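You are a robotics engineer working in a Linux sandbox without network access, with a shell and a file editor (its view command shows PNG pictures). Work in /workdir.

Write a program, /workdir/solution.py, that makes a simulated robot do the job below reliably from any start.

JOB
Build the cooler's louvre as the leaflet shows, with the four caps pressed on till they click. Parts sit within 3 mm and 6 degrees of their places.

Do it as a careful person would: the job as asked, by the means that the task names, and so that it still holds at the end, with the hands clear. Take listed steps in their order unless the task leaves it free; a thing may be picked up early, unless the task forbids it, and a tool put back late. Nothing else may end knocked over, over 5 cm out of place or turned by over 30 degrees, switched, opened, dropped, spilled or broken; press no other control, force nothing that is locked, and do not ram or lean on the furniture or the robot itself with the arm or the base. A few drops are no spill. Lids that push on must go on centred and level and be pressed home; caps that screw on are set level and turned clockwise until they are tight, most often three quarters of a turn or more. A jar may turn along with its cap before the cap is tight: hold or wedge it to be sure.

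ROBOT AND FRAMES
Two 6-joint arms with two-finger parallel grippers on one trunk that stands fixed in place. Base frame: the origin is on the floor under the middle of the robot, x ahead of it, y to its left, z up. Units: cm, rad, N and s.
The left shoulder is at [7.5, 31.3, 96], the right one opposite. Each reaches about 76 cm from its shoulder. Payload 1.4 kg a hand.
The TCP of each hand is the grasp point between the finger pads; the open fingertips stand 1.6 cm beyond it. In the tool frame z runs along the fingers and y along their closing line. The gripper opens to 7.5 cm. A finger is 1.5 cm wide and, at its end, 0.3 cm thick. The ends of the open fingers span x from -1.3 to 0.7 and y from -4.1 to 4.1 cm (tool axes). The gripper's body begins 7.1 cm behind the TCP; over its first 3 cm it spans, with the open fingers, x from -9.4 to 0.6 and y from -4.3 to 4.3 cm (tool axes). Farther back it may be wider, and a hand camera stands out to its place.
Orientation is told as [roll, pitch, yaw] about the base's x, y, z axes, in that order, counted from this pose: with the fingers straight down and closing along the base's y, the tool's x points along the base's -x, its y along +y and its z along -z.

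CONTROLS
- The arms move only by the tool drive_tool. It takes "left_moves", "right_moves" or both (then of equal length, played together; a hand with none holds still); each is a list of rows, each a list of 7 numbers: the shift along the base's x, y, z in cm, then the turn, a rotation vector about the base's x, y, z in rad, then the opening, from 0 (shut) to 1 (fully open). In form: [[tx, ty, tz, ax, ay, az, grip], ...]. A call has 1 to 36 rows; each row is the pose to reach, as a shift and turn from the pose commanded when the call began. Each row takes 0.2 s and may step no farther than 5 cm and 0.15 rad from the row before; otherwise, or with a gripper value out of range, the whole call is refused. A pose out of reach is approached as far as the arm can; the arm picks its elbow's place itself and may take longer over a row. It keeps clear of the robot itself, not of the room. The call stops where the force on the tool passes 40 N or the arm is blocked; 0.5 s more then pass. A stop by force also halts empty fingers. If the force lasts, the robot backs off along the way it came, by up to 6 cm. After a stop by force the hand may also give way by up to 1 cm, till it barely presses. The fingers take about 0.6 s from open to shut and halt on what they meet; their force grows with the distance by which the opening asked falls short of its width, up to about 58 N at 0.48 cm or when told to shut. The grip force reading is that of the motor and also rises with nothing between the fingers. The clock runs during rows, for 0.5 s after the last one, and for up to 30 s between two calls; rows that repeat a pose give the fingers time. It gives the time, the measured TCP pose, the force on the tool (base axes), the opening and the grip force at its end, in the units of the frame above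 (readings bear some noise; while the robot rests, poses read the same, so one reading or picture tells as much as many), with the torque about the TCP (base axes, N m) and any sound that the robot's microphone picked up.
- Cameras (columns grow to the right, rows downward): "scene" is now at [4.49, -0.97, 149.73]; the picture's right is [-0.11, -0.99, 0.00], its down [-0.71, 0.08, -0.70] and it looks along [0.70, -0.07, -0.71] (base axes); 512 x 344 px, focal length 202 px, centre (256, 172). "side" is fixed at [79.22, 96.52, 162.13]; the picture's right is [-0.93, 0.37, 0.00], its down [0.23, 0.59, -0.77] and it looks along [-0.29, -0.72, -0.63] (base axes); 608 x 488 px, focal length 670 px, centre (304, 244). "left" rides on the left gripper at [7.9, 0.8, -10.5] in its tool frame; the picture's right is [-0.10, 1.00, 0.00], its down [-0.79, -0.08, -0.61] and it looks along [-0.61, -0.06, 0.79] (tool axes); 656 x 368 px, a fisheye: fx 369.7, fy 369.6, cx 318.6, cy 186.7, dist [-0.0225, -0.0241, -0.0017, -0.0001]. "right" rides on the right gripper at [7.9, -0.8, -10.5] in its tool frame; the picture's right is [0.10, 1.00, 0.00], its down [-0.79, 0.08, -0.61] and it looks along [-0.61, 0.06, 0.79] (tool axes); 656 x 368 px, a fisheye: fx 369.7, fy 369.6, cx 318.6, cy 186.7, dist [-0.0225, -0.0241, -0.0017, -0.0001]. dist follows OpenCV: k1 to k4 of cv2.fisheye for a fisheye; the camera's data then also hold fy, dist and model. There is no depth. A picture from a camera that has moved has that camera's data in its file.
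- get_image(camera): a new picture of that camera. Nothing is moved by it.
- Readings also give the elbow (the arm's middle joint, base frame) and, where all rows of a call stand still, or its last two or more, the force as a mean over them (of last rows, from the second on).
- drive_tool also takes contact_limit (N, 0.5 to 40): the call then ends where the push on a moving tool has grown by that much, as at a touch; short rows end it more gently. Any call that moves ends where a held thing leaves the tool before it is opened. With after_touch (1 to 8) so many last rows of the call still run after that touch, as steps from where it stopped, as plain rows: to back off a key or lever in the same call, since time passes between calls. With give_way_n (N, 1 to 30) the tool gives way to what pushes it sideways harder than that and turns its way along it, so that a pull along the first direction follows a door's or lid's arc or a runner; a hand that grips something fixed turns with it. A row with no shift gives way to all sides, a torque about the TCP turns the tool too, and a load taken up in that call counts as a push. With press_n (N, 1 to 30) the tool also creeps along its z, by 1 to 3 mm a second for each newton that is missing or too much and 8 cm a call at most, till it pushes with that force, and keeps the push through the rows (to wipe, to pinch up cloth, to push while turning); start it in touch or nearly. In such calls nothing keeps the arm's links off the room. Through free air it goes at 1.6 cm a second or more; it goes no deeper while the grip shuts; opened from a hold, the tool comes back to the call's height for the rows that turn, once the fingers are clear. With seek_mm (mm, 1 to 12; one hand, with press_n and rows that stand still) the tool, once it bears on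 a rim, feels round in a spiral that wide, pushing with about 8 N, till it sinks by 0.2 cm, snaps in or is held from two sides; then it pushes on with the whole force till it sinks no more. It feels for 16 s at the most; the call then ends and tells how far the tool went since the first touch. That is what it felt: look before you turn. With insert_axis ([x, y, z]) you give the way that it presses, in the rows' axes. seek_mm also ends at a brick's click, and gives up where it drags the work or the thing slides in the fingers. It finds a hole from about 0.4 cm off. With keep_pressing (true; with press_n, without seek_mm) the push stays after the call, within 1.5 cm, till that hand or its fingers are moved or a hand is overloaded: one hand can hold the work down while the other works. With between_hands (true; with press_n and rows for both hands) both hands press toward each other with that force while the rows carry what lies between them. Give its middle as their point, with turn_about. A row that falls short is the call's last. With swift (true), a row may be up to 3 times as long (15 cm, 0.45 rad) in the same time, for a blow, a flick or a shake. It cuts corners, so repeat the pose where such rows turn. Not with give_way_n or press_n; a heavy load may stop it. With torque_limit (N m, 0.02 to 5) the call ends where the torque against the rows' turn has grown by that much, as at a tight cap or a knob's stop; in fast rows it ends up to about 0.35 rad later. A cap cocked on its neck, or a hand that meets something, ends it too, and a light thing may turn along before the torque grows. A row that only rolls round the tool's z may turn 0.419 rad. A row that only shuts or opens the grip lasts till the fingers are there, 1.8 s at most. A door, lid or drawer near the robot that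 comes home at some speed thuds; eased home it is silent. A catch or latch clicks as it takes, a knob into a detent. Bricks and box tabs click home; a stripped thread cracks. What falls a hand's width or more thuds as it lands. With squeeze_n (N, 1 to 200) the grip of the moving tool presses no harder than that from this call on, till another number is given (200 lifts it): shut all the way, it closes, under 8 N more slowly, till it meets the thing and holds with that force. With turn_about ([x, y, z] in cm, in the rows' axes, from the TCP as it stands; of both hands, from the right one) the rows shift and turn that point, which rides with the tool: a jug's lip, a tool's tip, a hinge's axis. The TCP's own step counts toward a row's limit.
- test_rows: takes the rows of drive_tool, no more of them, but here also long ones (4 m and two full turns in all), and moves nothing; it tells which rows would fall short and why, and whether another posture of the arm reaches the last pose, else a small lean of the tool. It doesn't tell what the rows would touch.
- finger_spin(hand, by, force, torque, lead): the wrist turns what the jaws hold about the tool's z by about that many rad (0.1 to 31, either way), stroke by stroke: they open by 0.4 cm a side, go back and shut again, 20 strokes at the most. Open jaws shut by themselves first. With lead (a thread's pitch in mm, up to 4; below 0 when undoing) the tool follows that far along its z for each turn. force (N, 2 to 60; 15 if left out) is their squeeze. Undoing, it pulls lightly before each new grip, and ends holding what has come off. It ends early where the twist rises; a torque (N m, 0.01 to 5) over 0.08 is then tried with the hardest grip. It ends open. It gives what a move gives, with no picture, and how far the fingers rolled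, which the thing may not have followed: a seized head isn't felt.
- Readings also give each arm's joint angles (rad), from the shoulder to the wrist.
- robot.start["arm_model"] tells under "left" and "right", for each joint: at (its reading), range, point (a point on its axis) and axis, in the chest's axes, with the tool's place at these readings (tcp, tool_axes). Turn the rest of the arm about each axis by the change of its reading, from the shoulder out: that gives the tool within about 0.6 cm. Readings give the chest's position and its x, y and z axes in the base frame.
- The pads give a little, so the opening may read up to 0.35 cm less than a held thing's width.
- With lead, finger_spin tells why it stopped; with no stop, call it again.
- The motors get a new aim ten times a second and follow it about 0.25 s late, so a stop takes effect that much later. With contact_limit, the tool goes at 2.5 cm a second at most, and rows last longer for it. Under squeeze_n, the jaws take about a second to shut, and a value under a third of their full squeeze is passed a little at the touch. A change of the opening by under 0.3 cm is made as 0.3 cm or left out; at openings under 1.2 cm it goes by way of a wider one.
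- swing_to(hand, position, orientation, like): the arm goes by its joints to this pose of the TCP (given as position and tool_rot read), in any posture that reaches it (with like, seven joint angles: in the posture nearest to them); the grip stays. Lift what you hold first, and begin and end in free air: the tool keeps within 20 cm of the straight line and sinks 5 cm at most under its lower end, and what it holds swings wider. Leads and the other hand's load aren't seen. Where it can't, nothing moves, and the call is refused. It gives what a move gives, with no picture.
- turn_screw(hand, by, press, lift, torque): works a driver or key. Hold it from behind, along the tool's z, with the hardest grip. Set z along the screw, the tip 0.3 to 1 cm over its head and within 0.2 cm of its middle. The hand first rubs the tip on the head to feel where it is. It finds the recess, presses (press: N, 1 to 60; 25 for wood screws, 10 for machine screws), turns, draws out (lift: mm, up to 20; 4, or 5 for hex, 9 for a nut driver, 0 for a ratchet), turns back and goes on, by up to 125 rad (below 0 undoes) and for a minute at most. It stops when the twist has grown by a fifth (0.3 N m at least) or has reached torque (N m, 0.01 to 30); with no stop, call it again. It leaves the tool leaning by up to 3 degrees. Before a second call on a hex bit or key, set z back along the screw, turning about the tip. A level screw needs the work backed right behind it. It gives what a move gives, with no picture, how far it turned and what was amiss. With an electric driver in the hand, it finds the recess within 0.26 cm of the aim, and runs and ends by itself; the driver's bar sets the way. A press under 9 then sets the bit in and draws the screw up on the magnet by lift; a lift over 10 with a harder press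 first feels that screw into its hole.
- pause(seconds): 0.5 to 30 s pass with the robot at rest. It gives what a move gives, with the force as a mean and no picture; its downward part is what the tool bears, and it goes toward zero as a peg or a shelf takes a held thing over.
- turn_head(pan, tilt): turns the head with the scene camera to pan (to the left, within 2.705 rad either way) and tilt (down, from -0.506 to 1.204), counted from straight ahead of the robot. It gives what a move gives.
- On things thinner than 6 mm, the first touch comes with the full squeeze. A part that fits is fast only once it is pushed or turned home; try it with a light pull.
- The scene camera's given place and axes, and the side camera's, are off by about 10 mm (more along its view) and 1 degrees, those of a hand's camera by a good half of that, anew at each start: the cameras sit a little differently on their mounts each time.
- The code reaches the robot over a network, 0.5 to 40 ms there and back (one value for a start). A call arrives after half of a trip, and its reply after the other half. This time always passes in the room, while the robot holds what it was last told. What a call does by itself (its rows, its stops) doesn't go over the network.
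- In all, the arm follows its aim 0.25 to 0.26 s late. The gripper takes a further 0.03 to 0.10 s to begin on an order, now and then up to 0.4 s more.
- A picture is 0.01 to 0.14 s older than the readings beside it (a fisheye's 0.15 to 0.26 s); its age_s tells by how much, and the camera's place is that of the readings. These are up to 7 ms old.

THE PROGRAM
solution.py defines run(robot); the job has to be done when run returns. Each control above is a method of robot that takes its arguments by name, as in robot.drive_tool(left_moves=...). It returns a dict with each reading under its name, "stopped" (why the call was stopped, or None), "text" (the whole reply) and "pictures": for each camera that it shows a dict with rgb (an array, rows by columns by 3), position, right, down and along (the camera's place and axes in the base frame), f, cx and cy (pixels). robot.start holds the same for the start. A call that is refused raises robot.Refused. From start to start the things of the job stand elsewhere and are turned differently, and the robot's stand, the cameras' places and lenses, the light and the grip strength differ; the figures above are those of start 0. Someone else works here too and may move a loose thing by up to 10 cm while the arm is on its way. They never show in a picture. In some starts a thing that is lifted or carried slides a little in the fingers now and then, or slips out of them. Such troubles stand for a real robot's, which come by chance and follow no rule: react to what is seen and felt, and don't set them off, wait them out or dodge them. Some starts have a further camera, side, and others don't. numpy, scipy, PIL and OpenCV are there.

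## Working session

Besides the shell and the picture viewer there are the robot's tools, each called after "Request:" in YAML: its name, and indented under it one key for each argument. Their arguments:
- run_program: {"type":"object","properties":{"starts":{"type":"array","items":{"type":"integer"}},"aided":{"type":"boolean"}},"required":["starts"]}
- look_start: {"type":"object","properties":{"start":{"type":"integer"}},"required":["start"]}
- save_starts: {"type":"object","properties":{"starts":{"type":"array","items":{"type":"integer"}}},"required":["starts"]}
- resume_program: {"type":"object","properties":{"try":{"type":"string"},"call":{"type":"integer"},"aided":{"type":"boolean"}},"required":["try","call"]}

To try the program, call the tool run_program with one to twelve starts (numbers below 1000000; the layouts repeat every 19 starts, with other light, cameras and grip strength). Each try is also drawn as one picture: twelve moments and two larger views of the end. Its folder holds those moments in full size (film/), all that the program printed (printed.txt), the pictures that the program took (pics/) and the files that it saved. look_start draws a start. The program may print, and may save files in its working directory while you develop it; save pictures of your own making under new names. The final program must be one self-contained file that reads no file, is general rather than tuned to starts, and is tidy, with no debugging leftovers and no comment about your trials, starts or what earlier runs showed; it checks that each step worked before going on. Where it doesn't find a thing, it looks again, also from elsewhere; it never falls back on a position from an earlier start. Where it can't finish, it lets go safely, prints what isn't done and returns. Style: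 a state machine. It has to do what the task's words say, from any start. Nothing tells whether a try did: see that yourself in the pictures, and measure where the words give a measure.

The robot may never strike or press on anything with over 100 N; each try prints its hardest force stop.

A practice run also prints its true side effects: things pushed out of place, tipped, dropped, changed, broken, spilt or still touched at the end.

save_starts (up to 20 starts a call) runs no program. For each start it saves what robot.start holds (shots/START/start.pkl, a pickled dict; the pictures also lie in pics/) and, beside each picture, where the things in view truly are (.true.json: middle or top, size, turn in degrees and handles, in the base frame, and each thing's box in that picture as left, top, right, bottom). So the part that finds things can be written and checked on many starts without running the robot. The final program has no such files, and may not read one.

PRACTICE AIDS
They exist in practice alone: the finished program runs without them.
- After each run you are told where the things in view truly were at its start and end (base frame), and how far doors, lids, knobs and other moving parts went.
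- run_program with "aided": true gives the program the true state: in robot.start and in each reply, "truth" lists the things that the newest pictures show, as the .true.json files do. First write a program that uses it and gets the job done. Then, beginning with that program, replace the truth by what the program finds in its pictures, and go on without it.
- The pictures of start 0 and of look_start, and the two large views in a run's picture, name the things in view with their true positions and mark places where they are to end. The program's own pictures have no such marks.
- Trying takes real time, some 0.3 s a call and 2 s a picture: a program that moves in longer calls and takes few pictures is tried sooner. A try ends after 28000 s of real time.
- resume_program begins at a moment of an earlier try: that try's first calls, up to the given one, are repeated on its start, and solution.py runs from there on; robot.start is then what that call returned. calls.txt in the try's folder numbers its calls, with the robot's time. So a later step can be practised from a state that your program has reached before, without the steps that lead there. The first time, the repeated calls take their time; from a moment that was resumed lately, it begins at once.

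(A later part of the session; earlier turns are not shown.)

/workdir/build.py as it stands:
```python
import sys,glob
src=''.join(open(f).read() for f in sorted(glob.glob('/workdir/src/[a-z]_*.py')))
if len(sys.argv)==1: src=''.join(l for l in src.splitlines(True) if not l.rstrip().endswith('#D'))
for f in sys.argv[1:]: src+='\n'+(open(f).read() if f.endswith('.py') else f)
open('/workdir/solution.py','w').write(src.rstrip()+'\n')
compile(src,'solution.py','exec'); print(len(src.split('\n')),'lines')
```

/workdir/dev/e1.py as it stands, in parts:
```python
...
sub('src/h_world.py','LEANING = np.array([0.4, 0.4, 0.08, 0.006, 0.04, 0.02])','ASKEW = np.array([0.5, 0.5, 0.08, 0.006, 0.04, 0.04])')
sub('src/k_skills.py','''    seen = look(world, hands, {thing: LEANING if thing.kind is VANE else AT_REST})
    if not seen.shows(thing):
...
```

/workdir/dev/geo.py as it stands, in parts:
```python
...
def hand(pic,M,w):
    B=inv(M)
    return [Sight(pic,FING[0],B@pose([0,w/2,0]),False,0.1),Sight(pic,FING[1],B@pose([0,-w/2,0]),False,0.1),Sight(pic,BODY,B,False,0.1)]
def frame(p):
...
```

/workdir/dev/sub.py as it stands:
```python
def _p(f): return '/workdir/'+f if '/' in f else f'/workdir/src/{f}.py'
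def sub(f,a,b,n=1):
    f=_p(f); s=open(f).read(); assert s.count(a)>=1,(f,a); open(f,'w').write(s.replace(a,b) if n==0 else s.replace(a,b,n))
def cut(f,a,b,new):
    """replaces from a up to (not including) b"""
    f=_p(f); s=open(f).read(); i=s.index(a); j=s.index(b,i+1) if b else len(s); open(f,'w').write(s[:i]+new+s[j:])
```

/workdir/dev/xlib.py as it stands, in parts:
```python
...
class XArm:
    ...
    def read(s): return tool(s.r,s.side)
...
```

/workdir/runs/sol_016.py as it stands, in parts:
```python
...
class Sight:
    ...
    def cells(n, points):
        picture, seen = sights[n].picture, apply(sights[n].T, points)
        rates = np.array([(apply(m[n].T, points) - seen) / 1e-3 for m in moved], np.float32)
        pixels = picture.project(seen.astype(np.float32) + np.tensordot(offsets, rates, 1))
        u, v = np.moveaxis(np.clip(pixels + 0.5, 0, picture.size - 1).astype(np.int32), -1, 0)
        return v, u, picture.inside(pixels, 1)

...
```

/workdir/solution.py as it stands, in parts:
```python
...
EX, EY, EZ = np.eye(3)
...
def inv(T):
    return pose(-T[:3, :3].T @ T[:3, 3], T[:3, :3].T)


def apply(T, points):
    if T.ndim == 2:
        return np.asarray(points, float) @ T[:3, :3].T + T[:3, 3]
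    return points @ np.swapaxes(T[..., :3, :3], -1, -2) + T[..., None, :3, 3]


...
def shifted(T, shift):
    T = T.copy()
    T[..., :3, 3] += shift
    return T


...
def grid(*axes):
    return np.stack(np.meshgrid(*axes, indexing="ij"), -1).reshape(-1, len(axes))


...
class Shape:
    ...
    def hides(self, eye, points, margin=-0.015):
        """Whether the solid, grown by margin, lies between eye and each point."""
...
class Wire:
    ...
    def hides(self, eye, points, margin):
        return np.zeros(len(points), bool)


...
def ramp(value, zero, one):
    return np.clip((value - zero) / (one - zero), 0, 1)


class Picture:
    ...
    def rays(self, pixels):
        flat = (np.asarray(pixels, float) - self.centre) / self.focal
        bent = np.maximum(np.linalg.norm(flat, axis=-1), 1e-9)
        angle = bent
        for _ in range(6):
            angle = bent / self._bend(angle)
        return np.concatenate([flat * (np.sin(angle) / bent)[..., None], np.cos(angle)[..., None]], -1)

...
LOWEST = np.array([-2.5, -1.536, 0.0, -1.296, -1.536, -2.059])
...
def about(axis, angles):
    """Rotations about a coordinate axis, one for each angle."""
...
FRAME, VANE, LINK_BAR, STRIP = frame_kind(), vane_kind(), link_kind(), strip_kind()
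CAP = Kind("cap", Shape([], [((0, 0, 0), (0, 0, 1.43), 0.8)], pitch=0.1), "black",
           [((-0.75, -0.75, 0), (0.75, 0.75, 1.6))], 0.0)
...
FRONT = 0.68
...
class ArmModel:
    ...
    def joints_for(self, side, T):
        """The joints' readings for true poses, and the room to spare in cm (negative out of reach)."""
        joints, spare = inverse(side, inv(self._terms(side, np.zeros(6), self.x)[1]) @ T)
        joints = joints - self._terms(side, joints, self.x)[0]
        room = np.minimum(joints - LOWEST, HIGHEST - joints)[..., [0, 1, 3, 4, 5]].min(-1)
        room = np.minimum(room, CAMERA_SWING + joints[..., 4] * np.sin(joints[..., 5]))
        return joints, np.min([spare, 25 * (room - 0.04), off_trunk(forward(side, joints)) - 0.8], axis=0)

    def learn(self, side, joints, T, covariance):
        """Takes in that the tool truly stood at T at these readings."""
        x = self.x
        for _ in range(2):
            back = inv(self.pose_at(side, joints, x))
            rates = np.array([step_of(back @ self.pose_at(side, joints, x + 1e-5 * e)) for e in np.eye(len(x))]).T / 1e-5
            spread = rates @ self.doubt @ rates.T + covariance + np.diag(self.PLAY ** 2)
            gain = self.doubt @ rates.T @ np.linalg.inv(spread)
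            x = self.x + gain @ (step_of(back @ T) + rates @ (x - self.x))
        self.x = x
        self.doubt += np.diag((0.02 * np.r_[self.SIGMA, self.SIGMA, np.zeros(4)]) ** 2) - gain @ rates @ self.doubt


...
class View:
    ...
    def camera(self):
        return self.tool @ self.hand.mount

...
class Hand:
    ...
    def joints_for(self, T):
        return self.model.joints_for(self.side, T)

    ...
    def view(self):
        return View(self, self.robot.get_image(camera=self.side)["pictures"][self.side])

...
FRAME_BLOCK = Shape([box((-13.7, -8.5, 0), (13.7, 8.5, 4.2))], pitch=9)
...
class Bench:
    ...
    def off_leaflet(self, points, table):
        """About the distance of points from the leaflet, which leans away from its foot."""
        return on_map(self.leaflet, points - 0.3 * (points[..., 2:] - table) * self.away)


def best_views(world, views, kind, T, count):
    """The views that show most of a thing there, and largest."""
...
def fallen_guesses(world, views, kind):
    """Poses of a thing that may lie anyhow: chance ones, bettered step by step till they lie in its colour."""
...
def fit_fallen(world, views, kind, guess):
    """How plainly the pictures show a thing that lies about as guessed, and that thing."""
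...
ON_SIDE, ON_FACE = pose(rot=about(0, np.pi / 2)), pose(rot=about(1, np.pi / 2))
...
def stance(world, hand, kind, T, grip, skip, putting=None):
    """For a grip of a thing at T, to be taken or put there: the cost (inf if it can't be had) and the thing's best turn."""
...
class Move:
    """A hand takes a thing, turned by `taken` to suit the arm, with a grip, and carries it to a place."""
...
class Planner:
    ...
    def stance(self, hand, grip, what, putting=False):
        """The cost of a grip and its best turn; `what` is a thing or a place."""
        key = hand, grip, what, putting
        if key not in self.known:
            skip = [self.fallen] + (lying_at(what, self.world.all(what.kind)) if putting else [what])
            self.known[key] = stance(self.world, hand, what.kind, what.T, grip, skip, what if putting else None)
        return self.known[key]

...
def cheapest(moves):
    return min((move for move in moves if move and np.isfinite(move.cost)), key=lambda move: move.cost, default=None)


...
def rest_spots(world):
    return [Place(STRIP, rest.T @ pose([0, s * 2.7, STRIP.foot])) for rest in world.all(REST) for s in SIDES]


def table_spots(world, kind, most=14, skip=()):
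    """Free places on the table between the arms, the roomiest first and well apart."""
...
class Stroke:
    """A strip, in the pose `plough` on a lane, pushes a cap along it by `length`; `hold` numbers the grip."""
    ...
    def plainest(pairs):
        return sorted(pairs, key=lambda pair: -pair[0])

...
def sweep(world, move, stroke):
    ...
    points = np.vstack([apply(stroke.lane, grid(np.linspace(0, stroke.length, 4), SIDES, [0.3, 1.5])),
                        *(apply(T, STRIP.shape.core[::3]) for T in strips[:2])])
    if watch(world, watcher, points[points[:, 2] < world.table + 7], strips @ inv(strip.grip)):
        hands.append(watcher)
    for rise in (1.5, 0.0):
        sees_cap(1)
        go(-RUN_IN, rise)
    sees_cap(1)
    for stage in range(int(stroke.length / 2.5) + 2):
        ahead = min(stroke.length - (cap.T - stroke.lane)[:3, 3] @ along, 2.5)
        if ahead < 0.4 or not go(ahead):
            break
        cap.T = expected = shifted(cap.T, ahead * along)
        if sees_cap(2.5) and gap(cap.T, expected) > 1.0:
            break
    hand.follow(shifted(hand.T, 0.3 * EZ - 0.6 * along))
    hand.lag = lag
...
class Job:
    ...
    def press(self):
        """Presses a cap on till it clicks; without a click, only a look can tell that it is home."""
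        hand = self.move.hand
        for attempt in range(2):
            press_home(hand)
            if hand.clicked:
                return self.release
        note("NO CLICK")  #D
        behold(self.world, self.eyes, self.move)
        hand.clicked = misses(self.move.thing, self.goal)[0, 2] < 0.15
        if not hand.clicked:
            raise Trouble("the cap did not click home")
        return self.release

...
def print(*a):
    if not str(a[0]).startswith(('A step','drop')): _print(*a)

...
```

```bash
cd /workdir && python3 build.py && (python3 -m pyflakes solution.py 2>&1 | head); awk 'length>130 {print FILENAME":"FNR": "length}' solution.py; grep -n "note\|#D\|pickle\|open(" solution.py; python3 - <<'E'
import ast,re,collections,builtins
s=open('/workdir/solution.py').read(); t=ast.parse(s)
words=collections.Counter(re.findall(r'\w+',s))
loads={n.id for n in ast.walk(t) if isinstance(n,ast.Name) and isinstance(n.ctx,ast.Load)}; attrs={n.attr for n in ast.walk(t) if isinstance(n,ast.Attribute) and isinstance(n.ctx,ast.Load)}
print('defs unused',[n.name for n in ast.walk(t) if isinstance(n,(ast.FunctionDef,ast.ClassDef)) and n.name not in loads|attrs and not n.name.startswith('__')])
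print('names unused',sorted({n.id for n in ast.walk(t) if isinstance(n,ast.Name) and isinstance(n.ctx,ast.Store)}-loads))
print('attrs unused',sorted({n.attr for n in ast.walk(t) if isinstance(n,ast.Attribute) and isinstance(n.ctx,ast.Store)}-attrs))
for f in ast.walk(t):
    if isinstance(f,ast.FunctionDef):
        l={n.id for n in ast.walk(f) if isinstance(n,ast.Name) and isinstance(n.ctx,ast.Load)}
        u=[a.arg for a in f.args.args if a.arg not in l and a.arg!='self']+[n.id for n in ast.walk(f) if isinstance(n,ast.Name) and isinstance(n.ctx,ast.Store) and n.id not in l and n.id!='_']
        if u: print(f.name,u)
g={}; exec(s,g)
import dis,types
def walk(c):
    for i in dis.get_instructions(c):
        if i.opname=='LOAD_GLOBAL' and i.argval not in g and not hasattr(builtins,i.argval): print('undefined',c.co_name,i.argval)
    for k in c.co_consts:
        if isinstance(k,types.CodeType): walk(k)
walk(compile(s,'s','exec'))
E
cat src/a_geom.py | head -40; cat src/i_find.py
```

```text
2594 lines
python3.13: No module named pyflakes
solution.py:592: 141
solution.py:1152: 133
solution.py:1333: 137
solution.py:1450: 133
solution.py:1515: 133
solution.py:1526: 135
solution.py:1593: 148
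solution.py:1619: 134
solution.py:1620: 132
solution.py:1624: 141
solution.py:1732: 134
solution.py:1851: 134
solution.py:1901: 133
solution.py:1983: 145
solution.py:2431: 131
defs unused []
names unused ['MEAN', 'PLAY', 'SIGMA', '_']
attrs unused []
sweep ['stage']
edges ['eye']
hides ['eye', 'margin']
press ['attempt']
import copy
import re

import cv2
import numpy as np
from scipy import ndimage
from scipy.spatial import ConvexHull, cKDTree
from scipy.spatial.distance import cdist
from scipy.spatial.transform import Rotation

# ---------------------------------------------------------------- rigid poses

EX, EY, EZ = np.eye(3)
DOWN = np.diag([-1.0, 1.0, -1.0])      # the tool's axes at roll = pitch = yaw = 0
DEG = np.pi / 180


def unit(v):
    return v / np.maximum(np.linalg.norm(v, axis=-1, keepdims=True), 1e-12)


def turn(vector):
    return cv2.Rodrigues(np.array(vector, float))[0]


def turn_of(rot):
    return Rotation.from_matrix(rot).as_rotvec()


def pose(position=(0, 0, 0), rot=None):
    T = np.eye(4)
    T[:3, 3] = position
    if rot is not None:
        T[:3, :3] = rot
    return T


def level(position, yaw=0.0):
    return pose(position, turn(EZ * yaw))

# ---------------------------------------------------------------- finding things on the table

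CELL = 0.4
MAP_X, MAP_Y = np.arange(22, 88, CELL), np.arange(-80, 76, CELL)
FRAME_BLOCK = Shape([box((-13.7, -8.5, 0), (13.7, 8.5, 4.2))], pitch=9)
ROUGH = np.array([0.8, 0.8, 0.25, 0.01, 0.01, 0.04])
ROLLS = {VANE: (0, 60, -60, 90, -90), STRIP: (0, 90), LINK_BAR: (0, 90, -90)}       # how long things lie after a fall


def top_view(views, colour, height, frame=None, shares=None):
    """The pictures' likeness to a colour, or a share of it for each, laid on a level plane,
    and which cells they show (past the frame, if given)."""
    cells = grid(MAP_X, MAP_Y, [height]).reshape(len(MAP_X), len(MAP_Y), 3)
    total, weight = np.zeros((2,) + cells.shape[:2], np.float32)
    for view in views:
        seen = apply(inv(view.camera), cells)
        pixels = view.picture.project(seen)
        shown = (view.free(pixels) & (seen[..., 2] > 1)) * (30 / np.linalg.norm(seen, axis=-1)) ** 3
        if frame:
            back = inv(frame.T)
            shown *= ~FRAME_BLOCK.hides(apply(back, view.camera[:3, 3]), apply(back, cells.reshape(-1, 3)), 0.0).reshape(shown.shape)
        total += shown * view.picture.sample(view.picture.likeness(colour) * (shares[view] if shares else 1), pixels)
        weight += shown
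    return total / np.maximum(weight, 1e-6), np.float32(weight > 0.03)


def on_map(image, points):
    cells = np.round((points[..., :2] - [MAP_X[0], MAP_Y[0]]) / CELL).astype(int)
    i, j = np.moveaxis(np.clip(cells, 0, np.array(image.shape) - 1), -1, 0)
    return image[i, j]


def mean_under(image, kernel):
    return cv2.filter2D(image, -1, np.float32(kernel / np.abs(kernel).sum()), borderType=cv2.BORDER_CONSTANT)


def peaks(score, size, step, count, least):
    """The best places and turns by score(u, v), a map for a window whose cells lie at (u, v)."""
    steps, yaws = span(size, CELL), np.arange(0, np.pi, step)
    scores = [score(*(grid(steps, steps) @ turn(EZ * yaw)[:2, :2]).T.reshape(2, len(steps), -1)) for yaw in yaws]
    best, which = np.max(scores, 0), np.argmax(scores, 0)
    tops = np.argwhere((best == ndimage.maximum_filter(best, 7)) & (best > least))
    return [(np.array([MAP_X[i], MAP_Y[j]]), yaws[which[i, j]]) for i, j in tops[np.argsort(-best[tuple(tops.T)])[:count]]]


def patches(views, colour, height, half, count, wall=99.0, rim=(1.0, 2.4), step=3 * DEG, within=1):
    """The likeliest places and turns of a rectangle (half sizes) that stands out from a rim around it."""
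    likeness, shown = top_view(views, colour, height)

    def score(u, v):
        out = np.maximum(np.abs(u) - half[0], np.abs(v) - half[1])
        apart = np.maximum(out, -out - wall)
        inner, outer = (mean_under(likeness * shown, mask) * (1 + slack) / (mean_under(shown, mask) + slack)
                        for mask, slack in ((1.0 * (apart <= 0), 0.5), (1.0 * (apart > rim[0]) * (apart < rim[1]), 0.05)))
        return (inner - outer) * within

    return peaks(score, np.hypot(*half) + rim[1], step, count, 0.15)


class Bench:
    """Maps of the table top: how far each cell lies within its edge, and how high the leaflet stands there."""

    def __init__(self, world, views):
        def largest(mask):
            labels = ndimage.label(mask)[0]
            return labels == np.argmax(np.bincount(labels.ravel(), minlength=2)[1:]) + 1

        def rounded(mask, operation, size):
            disc = cv2.getStructuringElement(cv2.MORPH_ELLIPSE, (int(size / CELL) | 1,) * 2)
            return cv2.morphologyEx(np.uint8(mask), operation, disc) > 0

        self.away = world.frame.T[:3, 1] * np.sign(world.frame.T[0, 1])
        wood = np.prod(top_view(views, "wood", world.table), 0)
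        white = np.prod(top_view(views, "white", world.table, world.frame), 0)
        cells = grid(MAP_X, MAP_Y, [world.table]).reshape(len(MAP_X), len(MAP_Y), 3)
        along, across, _ = np.moveaxis(apply(inv(world.frame.T), cells), -1, 0)
        behind = (across * np.sign(world.frame.T[0, 1]) > 10) & (np.abs(along) < 45)
        card = largest(rounded(rounded(white > 0.5, cv2.MORPH_CLOSE, 3) & behind, cv2.MORPH_OPEN, 5))
        card = rounded(card, cv2.MORPH_CLOSE, 15)
        self.leaflet = (ndimage.distance_transform_edt(~card) - ndimage.distance_transform_edt(card)) * CELL
        jig = (np.abs(along) < 16) & (np.abs(across - 2 * np.sign(world.frame.T[0, 1])) < 13)
        top = rounded(rounded(wood > 0.4, cv2.MORPH_OPEN, 1.5) | jig | card, cv2.MORPH_CLOSE, 7)
        self.inside = ndimage.distance_transform_edt(largest(ndimage.binary_fill_holes(top))) * CELL

    def off_leaflet(self, points, table):
        """About the distance of points from the leaflet, which leans away from its foot."""
        return on_map(self.leaflet, points - 0.3 * (points[..., 2:] - table) * self.away)


def best_views(world, views, kind, T, count):
    """The views that show most of a thing there, and largest."""
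    def worth(view):
        seen = apply(inv(view.camera) @ T, kind.skin)
        free = view.free(view.picture.project(seen)) & (seen[:, 2] > 1)
        for thing in world.things:
            if thing.kind.shape and thing.kind is not kind and free.any():
                free[free] = ~Sight(view.picture, thing.kind.shape, inv(view.camera) @ thing.T).hides(seen[free])
        return free.mean() ** 2 / np.linalg.norm(seen.mean(0))

    worths = np.array([worth(view) for view in views])
    return [views[n] for n in np.argsort(-worths)[:count] if worths[n] > 0.3 * worths.max()]


def match(view, kind, members, guess, sigma, tries):
    """Fits a rigid group of things of one kind to a picture; gives the fit and the group's pose."""
    hidden = view.gripper()

    def scene(x):
        T = inv(view.camera) @ guess @ nudge(x)
        return [Sight(view.picture, kind.shape, T @ member) for member in members] + hidden

    fit = Fit(scene, 2 * sigma, home_in(scene, np.zeros(6), sigma, tries), reaches=(8, 6, 5, 4, 3, 2, 2, 1.5))
    return fit, guess @ nudge(fit.x)


def find_frame(world, views):
    """Looks for the frame in one hand's pictures, and sets that arm's model by it."""
    height = world.table if world.frame else TABLE_GUESS
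    sigma = np.array([1.2, 1.2, 1.0, 0.04, 0.04, 0.04])
    for place, yaw in patches(views, "grey", height + 2.5, (13.4, 8.6), 6, wall=2.6, rim=(1.2, 3.0)):
        guess = level([*place, height + BOARD], yaw)
        for view in best_views(world, views, FRAME, guess, 2):
            fit, T = match(view, FRAME, [np.eye(4)], guess, sigma, 20000)
            if fit.count[0] < 300 or fit.quality < 0.58:
                continue
            if world.frame is None:
                world.frame = Thing(FRAME, level(T[:3, 3], wrap(yaw_of(T) + np.pi / 2, np.pi) - np.pi / 2))
                world.things.append(world.frame)
            if T[:3, 0] @ world.frame.T[:3, 0] < 0:
                T = T @ HALF_TURN
            view.hand.model.learn(view.hand.side, view.joints, world.frame.T @ inv(T) @ view.tool, np.zeros((6, 6)))
            return True
    return False


def anchor(world, views):
    """Sets each picture's place by the frame where it shows, else by the arm's model."""
    for view in views:
        view.tool = view.hand.pose_at(view.joints)
        seen = Observation(world, [view], {})
        seen.adopt()
        view.tool = seen.tool(view)


def find_stand(world, views, slots, old=None):
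    """The pose of the stand, near the old one if given, by the vanes at those places along it; None if it is not seen."""
    members = [pose(x * EX) for x in slots]
    middle, half = np.mean(slots), np.ptp(slots) / 2 + 1.4
    white = np.prod(top_view(views, "cream", world.table + 3.2), 0)
    cells, heading = grid(MAP_X, MAP_Y, [world.table]), yaw_of(old.T) if old else 0.0
    within = (world.bench.leaflet.ravel() > 3) & (FRAME.distance(apply(inv(world.frame.T), cells)) > 3)
    if old:
        within &= np.linalg.norm(cells - apply(old.T, middle * EX), axis=1) < 13

    def stripes(u, v):
        window = (np.abs(u) < half) * (np.abs(v) < 6.6)
        waves = (mean_under(white, window * f(2 * np.pi * u / 2.8)) for f in (np.cos, np.sin))
        return np.hypot(*waves) * within.reshape(white.shape)

    def fitted(view, guess, scale):
        fit, T = match(view, VANE, members, guess, scale * np.array([1.0, 0.8, 0.25, 0.01, 0.01, 0.05]), int(3000 * scale))
        return fit.match.sum() / len(slots) * (fit.count.sum() > 80 * len(slots)), T

    best, found = 0.55, None
    for place, yaw in peaks(stripes, np.hypot(half, 6.6), 3 * DEG, 5, 0.02):
        guess = world.resting(VANE, place, heading + wrap(yaw - heading, np.pi)) @ pose(-middle * EX)
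        for view in best_views(world, views, STAND, guess, 2):
            quality, T = fitted(view, guess, 1.0)
            while quality > 0.35:
                beside = max((fitted(view, T @ pose(s * 2.8 * EX), 0.15) for s in SIDES), key=lambda pair: pair[0])
                if beside[0] <= quality:
                    break
                quality, T = beside
            note("  stand", T[:2, 3], quality)  #D
            if quality > best:
                best, found = quality + 0.05, world.resting(STAND, T[:3, 3], yaw_of(T))
    return found


def guesses(world, views, kind):
    """Poses at which a missing thing of a kind may lie."""
    within = (world.bench.inside > 0.8) & (world.bench.leaflet > -0.5)
    if kind is VANE:
        racks = [stand.T @ pose(VANE.foot * EZ) for stand in world.all(STAND)] + [world.frame.T @ pose(HANG * EZ)]
        return [rack @ pose(x * EX) for rack in racks for x in SLOTS]
    if kind is CAP:
        places = [p for view in views for p in patches([view], "black", world.table + 0.8, (0.7, 0.7), 12, step=4, within=within)]
    else:
        places = patches(views, kind.colour, world.table + kind.foot + 1.0, (kind.hull[-1, 0], 0.9), 6, within=within)
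    return [world.resting(kind, place, yaw) for place, yaw in places]


def strays(world, views, kind):
    """Cells of the room over the table, and how much of a kind's colour shows in each: near where such a thing
    was lost, in no broad sheet, and most where no known thing accounts for it."""
    shares = {view: (1 + view.beside([Sight(view.picture, kind.shape, inv(view.camera) @ t.T) for t in world.all(kind)], 0.3))
              * (1 - view.picture.likeness("grey")) / 2 for view in views}
    heights = world.table + np.arange(-0.2, 8.5, CELL)
    cells = grid(MAP_X, MAP_Y, heights)
    layers = [np.prod(top_view(views, kind.colour, height, shares=shares), 0) for height in heights]
    values = np.stack([ndimage.white_tophat(layer, int(6 / CELL)) for layer in layers], -1).ravel()
    values *= cdist(cells[:, :2], [thing.T[:2, 3] for thing in world.lost if thing.kind is kind]).min(1) < 14 + kind.hull.max()
    values *= (cells[:, 2] > world.table) * (on_map(world.bench.inside, cells) > 1) * (world.bench.off_leaflet(cells, world.table) > 1.5)
    for thing in world.things:
        values[values > 0.1] *= thing.kind.distance(apply(inv(thing.T), cells[values > 0.1])) > 0
    return cells, values


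def fallen_guesses(world, views, kind):
    """Poses of a thing that may lie anyhow: chance ones, bettered step by step till they lie in its colour."""
    cells, values = strays(world, views, kind)
    volume = values.reshape(len(MAP_X), len(MAP_Y), -1)
    lying = pose(rot=turn(np.cross(kind.axis, EX) * np.pi / 2)) @ pose(-kind.shape.core.mean(0))
    random, found = np.random.default_rng(0), []

    def placed(x):
        return poses(x[:, :3], about(2, x[:, 3]) @ about(1, x[:, 4]) @ about(0, roll * DEG)) @ lying

    def score(x):
        places = (apply(placed(x), kind.shape.core) - cells[0]) / CELL
        return ndimage.map_coordinates(volume, places.T, order=1).mean(0) - 0.1 * np.abs(x[:, 4])

    for roll in ROLLS[kind] * bool((values > 0.25).any()):
        x = np.c_[random.choice(cells[values > 0.25], 20000), random.uniform(1, 1 + np.pi, 20000), np.zeros(20000)]
        scores = score(x)
        for scale in np.geomspace(1, 0.1, 60):
            trial = x + scale * np.array([1, 1, 1, 0.15, 0.15]) * random.standard_normal(x.shape)
            x, scores = np.where((score(trial) > scores)[:, None], trial, x), np.maximum(score(trial), scores)
            best = np.argsort(-scores)[:max(len(x) * 4 // 5, 500)]
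            x, scores = x[best], scores[best]
        firsts = ~np.tril(cdist(x[:, :2], x[:, :2]) < 3, -1).any(1) & (scores > 0.15)
        note("  fallen", kind.name, roll, x[firsts][:3], scores[firsts][:3])  #D
        found += list(placed(x[firsts][:3]))
    return found


def fit_fallen(world, views, kind, guess):
    """How plainly the pictures show a thing that lies about as guessed, and that thing."""
    thing = Thing(kind, guess)
    seen = Observation(world, views, {thing: TUMBLED + np.r_[0.3 * kind.axis, 0.1 * kind.axis]}, anchored=False, wide=0.4)
    T = seen.pose(thing)
    height = apply(T, kind.shape.corners)[:, 2].min() - world.table
    thing.T, thing.fallen = shifted(T, max(-height, 0) * EZ), abs(T[2, 2]) < 0.997 or height > kind.foot + 0.4
    note("  fit", kind.name, T[:3, 3], T[2, :3], seen.seen(thing), seen.colour(thing))  #D
    canted = 0 if kind is VANE else np.abs(T[2, 1:3]).min()
    return (seen.seen(thing)[0] - 0.8 * canted ** 2) * (seen.shows(thing) and plausible(world, thing, room=0.1)), thing


def find_loose(world, views, kind, count):
    """Up to count things of a kind that are not yet known, the plainest first."""
    found, tried = {}, []
    for guess in guesses(world, views, kind):
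        thing = Thing(kind, guess)
        if any(np.linalg.norm(guess - T) < 0.8 for T in tried) or not plausible(world, thing):
            continue
        tried.append(guess)
        chosen = best_views(world, views, kind, guess, 3 if kind is CAP else 2)
        if len(chosen) < (2 if kind is CAP else 1):
            continue
        seen = Observation(world, chosen, {thing: ASKEW if kind is VANE else ROUGH}, anchored=False, wide=0.4)
        thing.T = slid(guess, seen.pose(thing))
        quality, points = seen.seen(thing)
        thing.misses = sum(t.kind is kind and gap(t.T, thing.T) < 1.5 for t in world.lost)
        thing.fallen = kind is CAP and any(t.kind is CAP for t in world.lost)
        plainness = quality + 0.3 * seen.colour(thing) - 0.15 * thing.misses
        note("  try", kind.name, guess[:3, 3], guess[2, 2], seen.pose(thing)[:3, 3], quality, points, plainness) if world.lost else 0  #D
        astray = kind is VANE and abs((inv(guess) @ thing.T)[0, 3]) > 0.8
        if seen.shows(thing) and points > 80 and plainness > 0.6 and not astray:
            found[thing] = plainness
            tried.append(thing.T)
            thing.note = f"q{quality:.2f}/{points} c{seen.colour(thing):.2f}"  #D
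    kept = []
    for thing in sorted(found, key=found.get, reverse=True):
        kept += [thing] * plausible(world, thing, kept)
    return kept[:count]


def rings(sizes, count):
    """Points on circles round the z axis, each given by its height and radius."""
    return np.vstack([Shape.circle(z * EZ, EZ, radius, np.arange(count) * 2 * np.pi / count)[0] for z, radius in sizes])


CAP_RIMS = rings([(0, 0.8), (1.43, 0.8), (1.6, 0.63)], 36)
CAP_ENDS = {s: rings(grid([0.8 + s * 0.8], [0.15, 0.3, 0.4]), 16) for s in SIDES}
# How a cap may lie in the place of an upright one: upright, on its head, or on its side.
CAP_STANCES = [pose(0.8 * EZ, about(2, yaw * DEG) @ about(1, tilt * DEG)) @ pose(-0.8 * EZ)
               for yaw, tilt in [(0, 0), (0, 180), *grid(range(0, 360, 6), [90])]]


def cap_likeness(view, T):
    """How well a close picture shows a cap near that pose: by its outline, which is bevelled at the top,
    and by its ends, of which the top is plain and the foot has a bore."""
    picture, T = view.picture, inv(view.camera) @ T
    corners = picture.project(apply(T, CAP_RIMS))
    corners = corners[ConvexHull(corners).vertices]
    way = np.cumsum(np.linalg.norm(corners - np.roll(corners, 1, 0), axis=1))
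    line = np.array([np.interp(np.arange(80) / 80, way / way[-1], column, period=1) for column in corners.T]).T
    outward, shift = unit((np.roll(line, -1, 0) - np.roll(line, 1, 0))[:, ::-1] * [1, -1]), np.zeros(2)
    for steps in (span(9, 1.0), span(1, 0.25)):
        shifts = shift + grid(steps, steps)
        light = np.array([picture.sample(picture.light, line + shifts[:, None] + k * outward).mean(-1) for k in (-1, 1, 3)])
        contrast = ((light[1] - light[0]) / (light.max(0) + 50)).mean(1)
        shift = shifts[np.argmax(contrast)]
    facing = -T[:3, 2] @ unit(T[:3, 3])
    end = picture.sample(picture.tone, picture.project(apply(T, CAP_ENDS[1 if facing > 0 else -1])) + shift)
    return contrast.max() + 0.08 * facing * (abs(facing) > 0.45) * (0.5 - ramp(end.mean(-1).std(), 0.04, 0.09))


def plausible(world, thing, others=(), room=0.45):
    """Whether a thing would be within the arms' range and in nothing else; a fallen one may lean on other sorts."""
    middle = thing.kind.hull.mean(0)
    if min(np.linalg.norm(thing.T[:2, 3] - base[:2]) for base in BASES.values()) > 80:
        return False
    spine = apply(thing.T, middle * np.array([[1, 1, 1], [1, 1, 1.8]]))
    return all(other.kind.distance(apply(inv(other.T), spine)).min() > room
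               for other in (*world.things, *others) if other.kind is thing.kind or not (thing.fallen or other.kind is REST))
```

```bash
cd /workdir && awk 'length>130' solution.py; grep -n "#" solution.py | grep -v "# -----" | sed 's/.*#/#/' | head -40; head -3 solution.py
```

```text
    shape = Shape([box((-12.985, -0.685, 0.015), (12.985, 0.685, 0.985))], rings=[((s * POST, 0, 1.0), EZ, 0.32) for s in SIDES], pitch=0.12)
            shown *= ~FRAME_BLOCK.hides(apply(back, view.camera[:3, 3]), apply(back, cells.reshape(-1, 3)), 0.0).reshape(shown.shape)
    values *= (cells[:, 2] > world.table) * (on_map(world.bench.inside, cells) > 1) * (world.bench.off_leaflet(cells, world.table) > 1.5)
    return np.vstack([np.vstack([grid(np.linspace(back, FRONT, int((FRONT - back) / (0.7 if z > -3 else 1.4)) + 2), [0, thick], [z]),
        return np.clip(hand.joints_for(shifted(T, rise * EZ + back * inward))[0], LOWEST + [0, 0, 0.3, 0.1, 0.1, 0.1], HIGHEST - 0.1)
        joints = np.vstack([np.linspace(a, b, int(np.abs(b - a) @ [22, 22, 14, 9, 9, 6]) + 2) for a, b in zip(stations, stations[1:])])
                    np.vstack([turns(2), turns(2) @ pose(EZ, about(0, np.pi))]), 2.0, 2.5, 1.0, [(s * POST, 0, 0) for s in SIDES], 0.04, slack=0.2),
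    VANE: [Grip((1.7, y, z), s * 90, 0, tilt, 3.4, opening, 6 + z - opening + abs(tilt - 15) / 25, dip=max(z + 0.4, 0), lying=ON_FACE)
           for y in (2.6, -2.6) for z, opening in ((-0.7, 4.5), (0.0, 4.5), (0.1, 3.9)) for s in SIDES for tilt in (0, 15, 30, 45)],
    STRIP: bar_grips(span(11.6, 2.9), 0.25, 1.4, np.eye(4), 0.5) + bar_grips(span(11.6, 2.9), 0.7, 1.0, pose((0, 0.5, 0.7)) @ ON_SIDE, None),
                    moves.append(Move(stroke.cost, hand, strip, grip, self.stance(hand, grip, strip)[1], Place(STRIP, strip.T), True))
    (T @ end, width) for angles in (*grid([90, -90], [20, 30, 45, 60, 75], range(0, 360, 90)), *grid([0], [20, 35, 50, 70], [0, 180]))
                best = cheapest([best, Stroke(total[n, k] + 3 * ramp(apart, 2.5, 0.8) ** 2, cap, lane, length, PLOUGHS[n], able[k])])
    for quality, thing in plainest(fit_fallen(world, best_views(world, views, kind, T, 3), kind, T) for T in fallen_guesses(world, views, kind)):
            spots = rest_spots(world) * (kind is STRIP) + table_spots(world, kind, 14 if kind is CAP and not thing else 8, [thing])
# the tool's axes at roll = pitch = yaw = 0
# a blurred edge is steepest at its true place in brightness to this power
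# Joints: heading, shoulder, elbow (0 is straight), wrist pitch, wrist yaw, roll.
# how far the wrist's yaw may swing the camera toward the arm
# the vanes' places along the frame
# the rails' middle lines, across the frame, and their height
# the posts' places along the rails, and their height
# the height of a vane's pins over its foot
# the height of a seated vane's foot in the frame
# the jig's board under the frame
# where the search for the frame begins
# the widest opening
# A finger's cross-sections: z, how far it reaches back along x, and its thickness.
# the middle of its housing
# more than friction and backlash take up
# A way's last rows: the share of the run-up still to go, and the share of the descent made.
# N m per radian
# what the model leaves over
# a cap's turn doesn't matter
# how far a seated part is trusted
# how long things lie after a fall
# How a cap may lie in the place of an upright one: upright, on its head, or on its side.
# distances beyond this are all alike
# costs of a grip
# a blade that lies flat on both pads
# For fallen things: further grips, and the angles from which they drop back into their right stance.
# in the tool's axes, between the picture's edge and the fingers
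# how far behind the cap a stroke begins, and how high over the table it goes
# in free air, the arm is where it was told to be
# seen edge on, its lean can't be told
# how far from its seat a part may be seen
# failed steps after which the job is given up
import copy
import re
```

```bash
cd /workdir/dev && cp ../solution.py /tmp/before.py && cat > /tmp/e.py <<'E'
from sub import *
sub('a_geom','import copy\n','''"""Builds the cooler's louvre: eight vanes, the link bar, two keeper strips and four caps, in the leaflet's order.

Everything is found in the hand cameras' pictures, by fitting the edges of the parts' shapes. As the arms' readings
are too rough for the seats, one hand carries a part while the other watches, and both set themselves by the frame.
The state machine is the class Job at the end. Lengths are in cm; poses are 4 x 4 matrices.
"""
import copy
''')
sub('f_parts','0.985))], rings=','0.985))],\n                  rings=')
sub('i_find','''            back = inv(frame.T)
            shown *= ~FRAME_BLOCK.hides(apply(back, view.camera[:3, 3]), apply(back, cells.reshape(-1, 3)), 0.0).reshape(shown.shape)
''','''            eye, points = (apply(inv(frame.T), p) for p in (view.camera[:3, 3], cells.reshape(-1, 3)))
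            shown *= ~FRAME_BLOCK.hides(eye, points, 0.0).reshape(shown.shape)
''')
sub('i_find',''' > 1) * (world.bench.off_leaflet(cells, world.table) > 1.5)''',''' > 1)
    values *= world.bench.off_leaflet(cells, world.table) > 1.5''')
sub('j_plan','''    return np.vstack([np.vstack([grid(np.linspace(back, FRONT, int((FRONT - back) / (0.7 if z > -3 else 1.4)) + 2), [0, thick], [z]),
                                 grid([FRONT], np.arange(0.6, thick, 0.6), [z])])
                      for z, back, thick in zip(depths, backs, thicks)])
''','''    points = []
    for z, back, thick in zip(depths, backs, thicks):
        across = np.linspace(back, FRONT, int((FRONT - back) / (0.7 if z > -3 else 1.4)) + 2)
        points += [grid(across, [0, thick], [z]), grid([FRONT], np.arange(0.6, thick, 0.6), [z])]
    return np.vstack(points)
''')
sub('j_plan','''        return np.clip(hand.joints_for(shifted(T, rise * EZ + back * inward))[0], LOWEST''','''        joints = hand.joints_for(shifted(T, rise * EZ + back * inward))[0]
        return np.clip(joints, LOWEST''')
sub('j_plan','''9, 9, 6]) + 2) for a, b in''','''9, 9, 6]) + 2)
                            for a, b in''')
sub('j_plan','''about(0, np.pi))]), 2.0, 2.5''','''about(0, np.pi))]),
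                    2.0, 2.5''')
sub('j_plan','''abs(tilt - 15) / 25, dip=max(z + 0.4, 0), lying=ON_FACE)
           for y in (2.6, -2.6) for z, opening in ((-0.7, 4.5), (0.0, 4.5), (0.1, 3.9)) for s''','''abs(tilt - 15) / 25,
                dip=max(z + 0.4, 0), lying=ON_FACE)
           for y in (2.6, -2.6) for z, opening in ((-0.7, 4.5), (0.0, 4.5), (0.1, 3.9))
           for s''')
sub('j_plan','''np.eye(4), 0.5) + bar_grips''','''np.eye(4), 0.5) +
           bar_grips''')
sub('j_plan','''                    moves.append(Move(stroke.cost, hand, strip, grip, self.stance(hand, grip, strip)[1], Place''','''                    taken = self.stance(hand, grip, strip)[1]
                    moves.append(Move(stroke.cost, hand, strip, grip, taken, Place''')
sub('j_sweep','''(T @ end, width) for angles in''','''(T @ end, width)
    for angles in''')
sub('j_sweep','''                best = cheapest([best, Stroke(total[n, k] + 3 * ramp(apart, 2.5, 0.8) ** 2, cap''','''                cramped = 3 * ramp(apart, 2.5, 0.8) ** 2
                best = cheapest([best, Stroke(total[n, k] + cramped, cap''')
sub('k_skills','''    for quality, thing in plainest(fit_fallen(world, best_views(world, views, kind, T, 3), kind, T) for T in fallen_guesses(world, views, kind)):
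''','''    fits = [fit_fallen(world, best_views(world, views, kind, T, 3), kind, T) for T in fallen_guesses(world, views, kind)]
    for quality, thing in plainest(fits):
''')
sub('k_skills','for stage in range','for _ in range')
sub('l_job','''        for attempt in range(2):
            press_home''','''        for _ in range(2):
            press_home''')
sub('l_job','''            spots = rest_spots(world) * (kind is STRIP) + table_spots(world, kind, 14 if kind is CAP and not thing else 8, [thing])
''','''            most = 14 if kind is CAP and not thing else 8
            spots = rest_spots(world) * (kind is STRIP) + table_spots(world, kind, most, [thing])
''')
E
python3 - < /tmp/e.py; cd ..; python3 build.py; awk 'length>130' solution.py; diff /tmp/before.py solution.py | grep -c '^>' ; python3 - <<'E'
import numpy as np
a={};b={}; exec(open('/tmp/before.py').read(),a); exec(open('/workdir/solution.py').read(),b)
print([k for k in a if isinstance(a[k],np.ndarray) and not np.array_equal(a[k],b[k])])
E
sed -n '/^class Job/,/def empty_seats/p;/def finish/,$p' solution.py
```

```text
2615 lines
41
[]
class Job:
    """The state machine: each state does its step and returns the next state."""

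    def __init__(self, robot):
        self.robot, self.world = robot, World(robot)
        self.seats, self.shunned = [], []
        self.move = self.goal = self.eyes = None
        self.troubles = self.strokes = self.searches = 0

    def run(self):
        state = self.survey
        while state:
            try:
                state = state()
            except (Trouble, self.robot.Refused, np.linalg.LinAlgError) as trouble:
                state = self.recover(trouble) if state != self.finish else self.report

    def empty_seats(self):
    def finish(self):
        for hand in self.world.hands * bool(self.world.bench):
            park(self.world, hand)
        return self.report

    def report(self):
        left = [seat.kind.name for seat in self.empty_seats()]
        if left or not self.seats:
            print("Not done:", ", ".join(f"{left.count(name)} x {name}" for name in dict.fromkeys(left)) or "everything")
        else:
            print("The louvre is built.")


def run(robot):
    Job(robot).run()
```

```bash
cd /workdir && wc -l solution.py && python3 -c "import ast;ast.parse(open('solution.py').read());print('ok')" && md5sum solution.py && cp solution.py keep/sol_final1.py && sed -n 1,60p solution.py && ls runs 2>/dev/null | tail -5; ls
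```

```text
2614 solution.py
ok
99b53cf0ac3fbdeed33b558f92b152bb  solution.py
"""Builds the cooler's louvre: eight vanes, the link bar, two keeper strips and four caps, in the leaflet's order.

Everything is found in the hand cameras' pictures, by fitting the edges of the parts' shapes. As the arms' readings
are too rough for the seats, one hand carries a part while the other watches, and both set themselves by the frame.
The state machine is the class Job at the end. Lengths are in cm; poses are 4 x 4 matrices.
"""
import copy
import re

import cv2
import numpy as np
from scipy import ndimage
from scipy.spatial import ConvexHull, cKDTree
from scipy.spatial.distance import cdist
from scipy.spatial.transform import Rotation

# ---------------------------------------------------------------- rigid poses

EX, EY, EZ = np.eye(3)
DOWN = np.diag([-1.0, 1.0, -1.0])      # the tool's axes at roll = pitch = yaw = 0
DEG = np.pi / 180


def unit(v):
    return v / np.maximum(np.linalg.norm(v, axis=-1, keepdims=True), 1e-12)


def turn(vector):
    return cv2.Rodrigues(np.array(vector, float))[0]


def turn_of(rot):
    return Rotation.from_matrix(rot).as_rotvec()


def pose(position=(0, 0, 0), rot=None):
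    T = np.eye(4)
    T[:3, 3] = position
    if rot is not None:
        T[:3, :3] = rot
    return T


def level(position, yaw=0.0):
    return pose(position, turn(EZ * yaw))


def inv(T):
    return pose(-T[:3, :3].T @ T[:3, 3], T[:3, :3].T)


def apply(T, points):
    if T.ndim == 2:
        return np.asarray(points, float) @ T[:3, :3].T + T[:3, 3]
    return points @ np.swapaxes(T[..., :3, :3], -1, -2) + T[..., None, :3, 3]


def nudge(step):
    """The pose for six numbers: a shift and a rotation vector."""
    return pose(step[:3], turn(step[3:]))
046_start15
046_start9
sol_015.py
sol_016.py
sol_018.py
build.py
dev
keep
pics
runs
shots
solution.py
src
start0
summ.py
```

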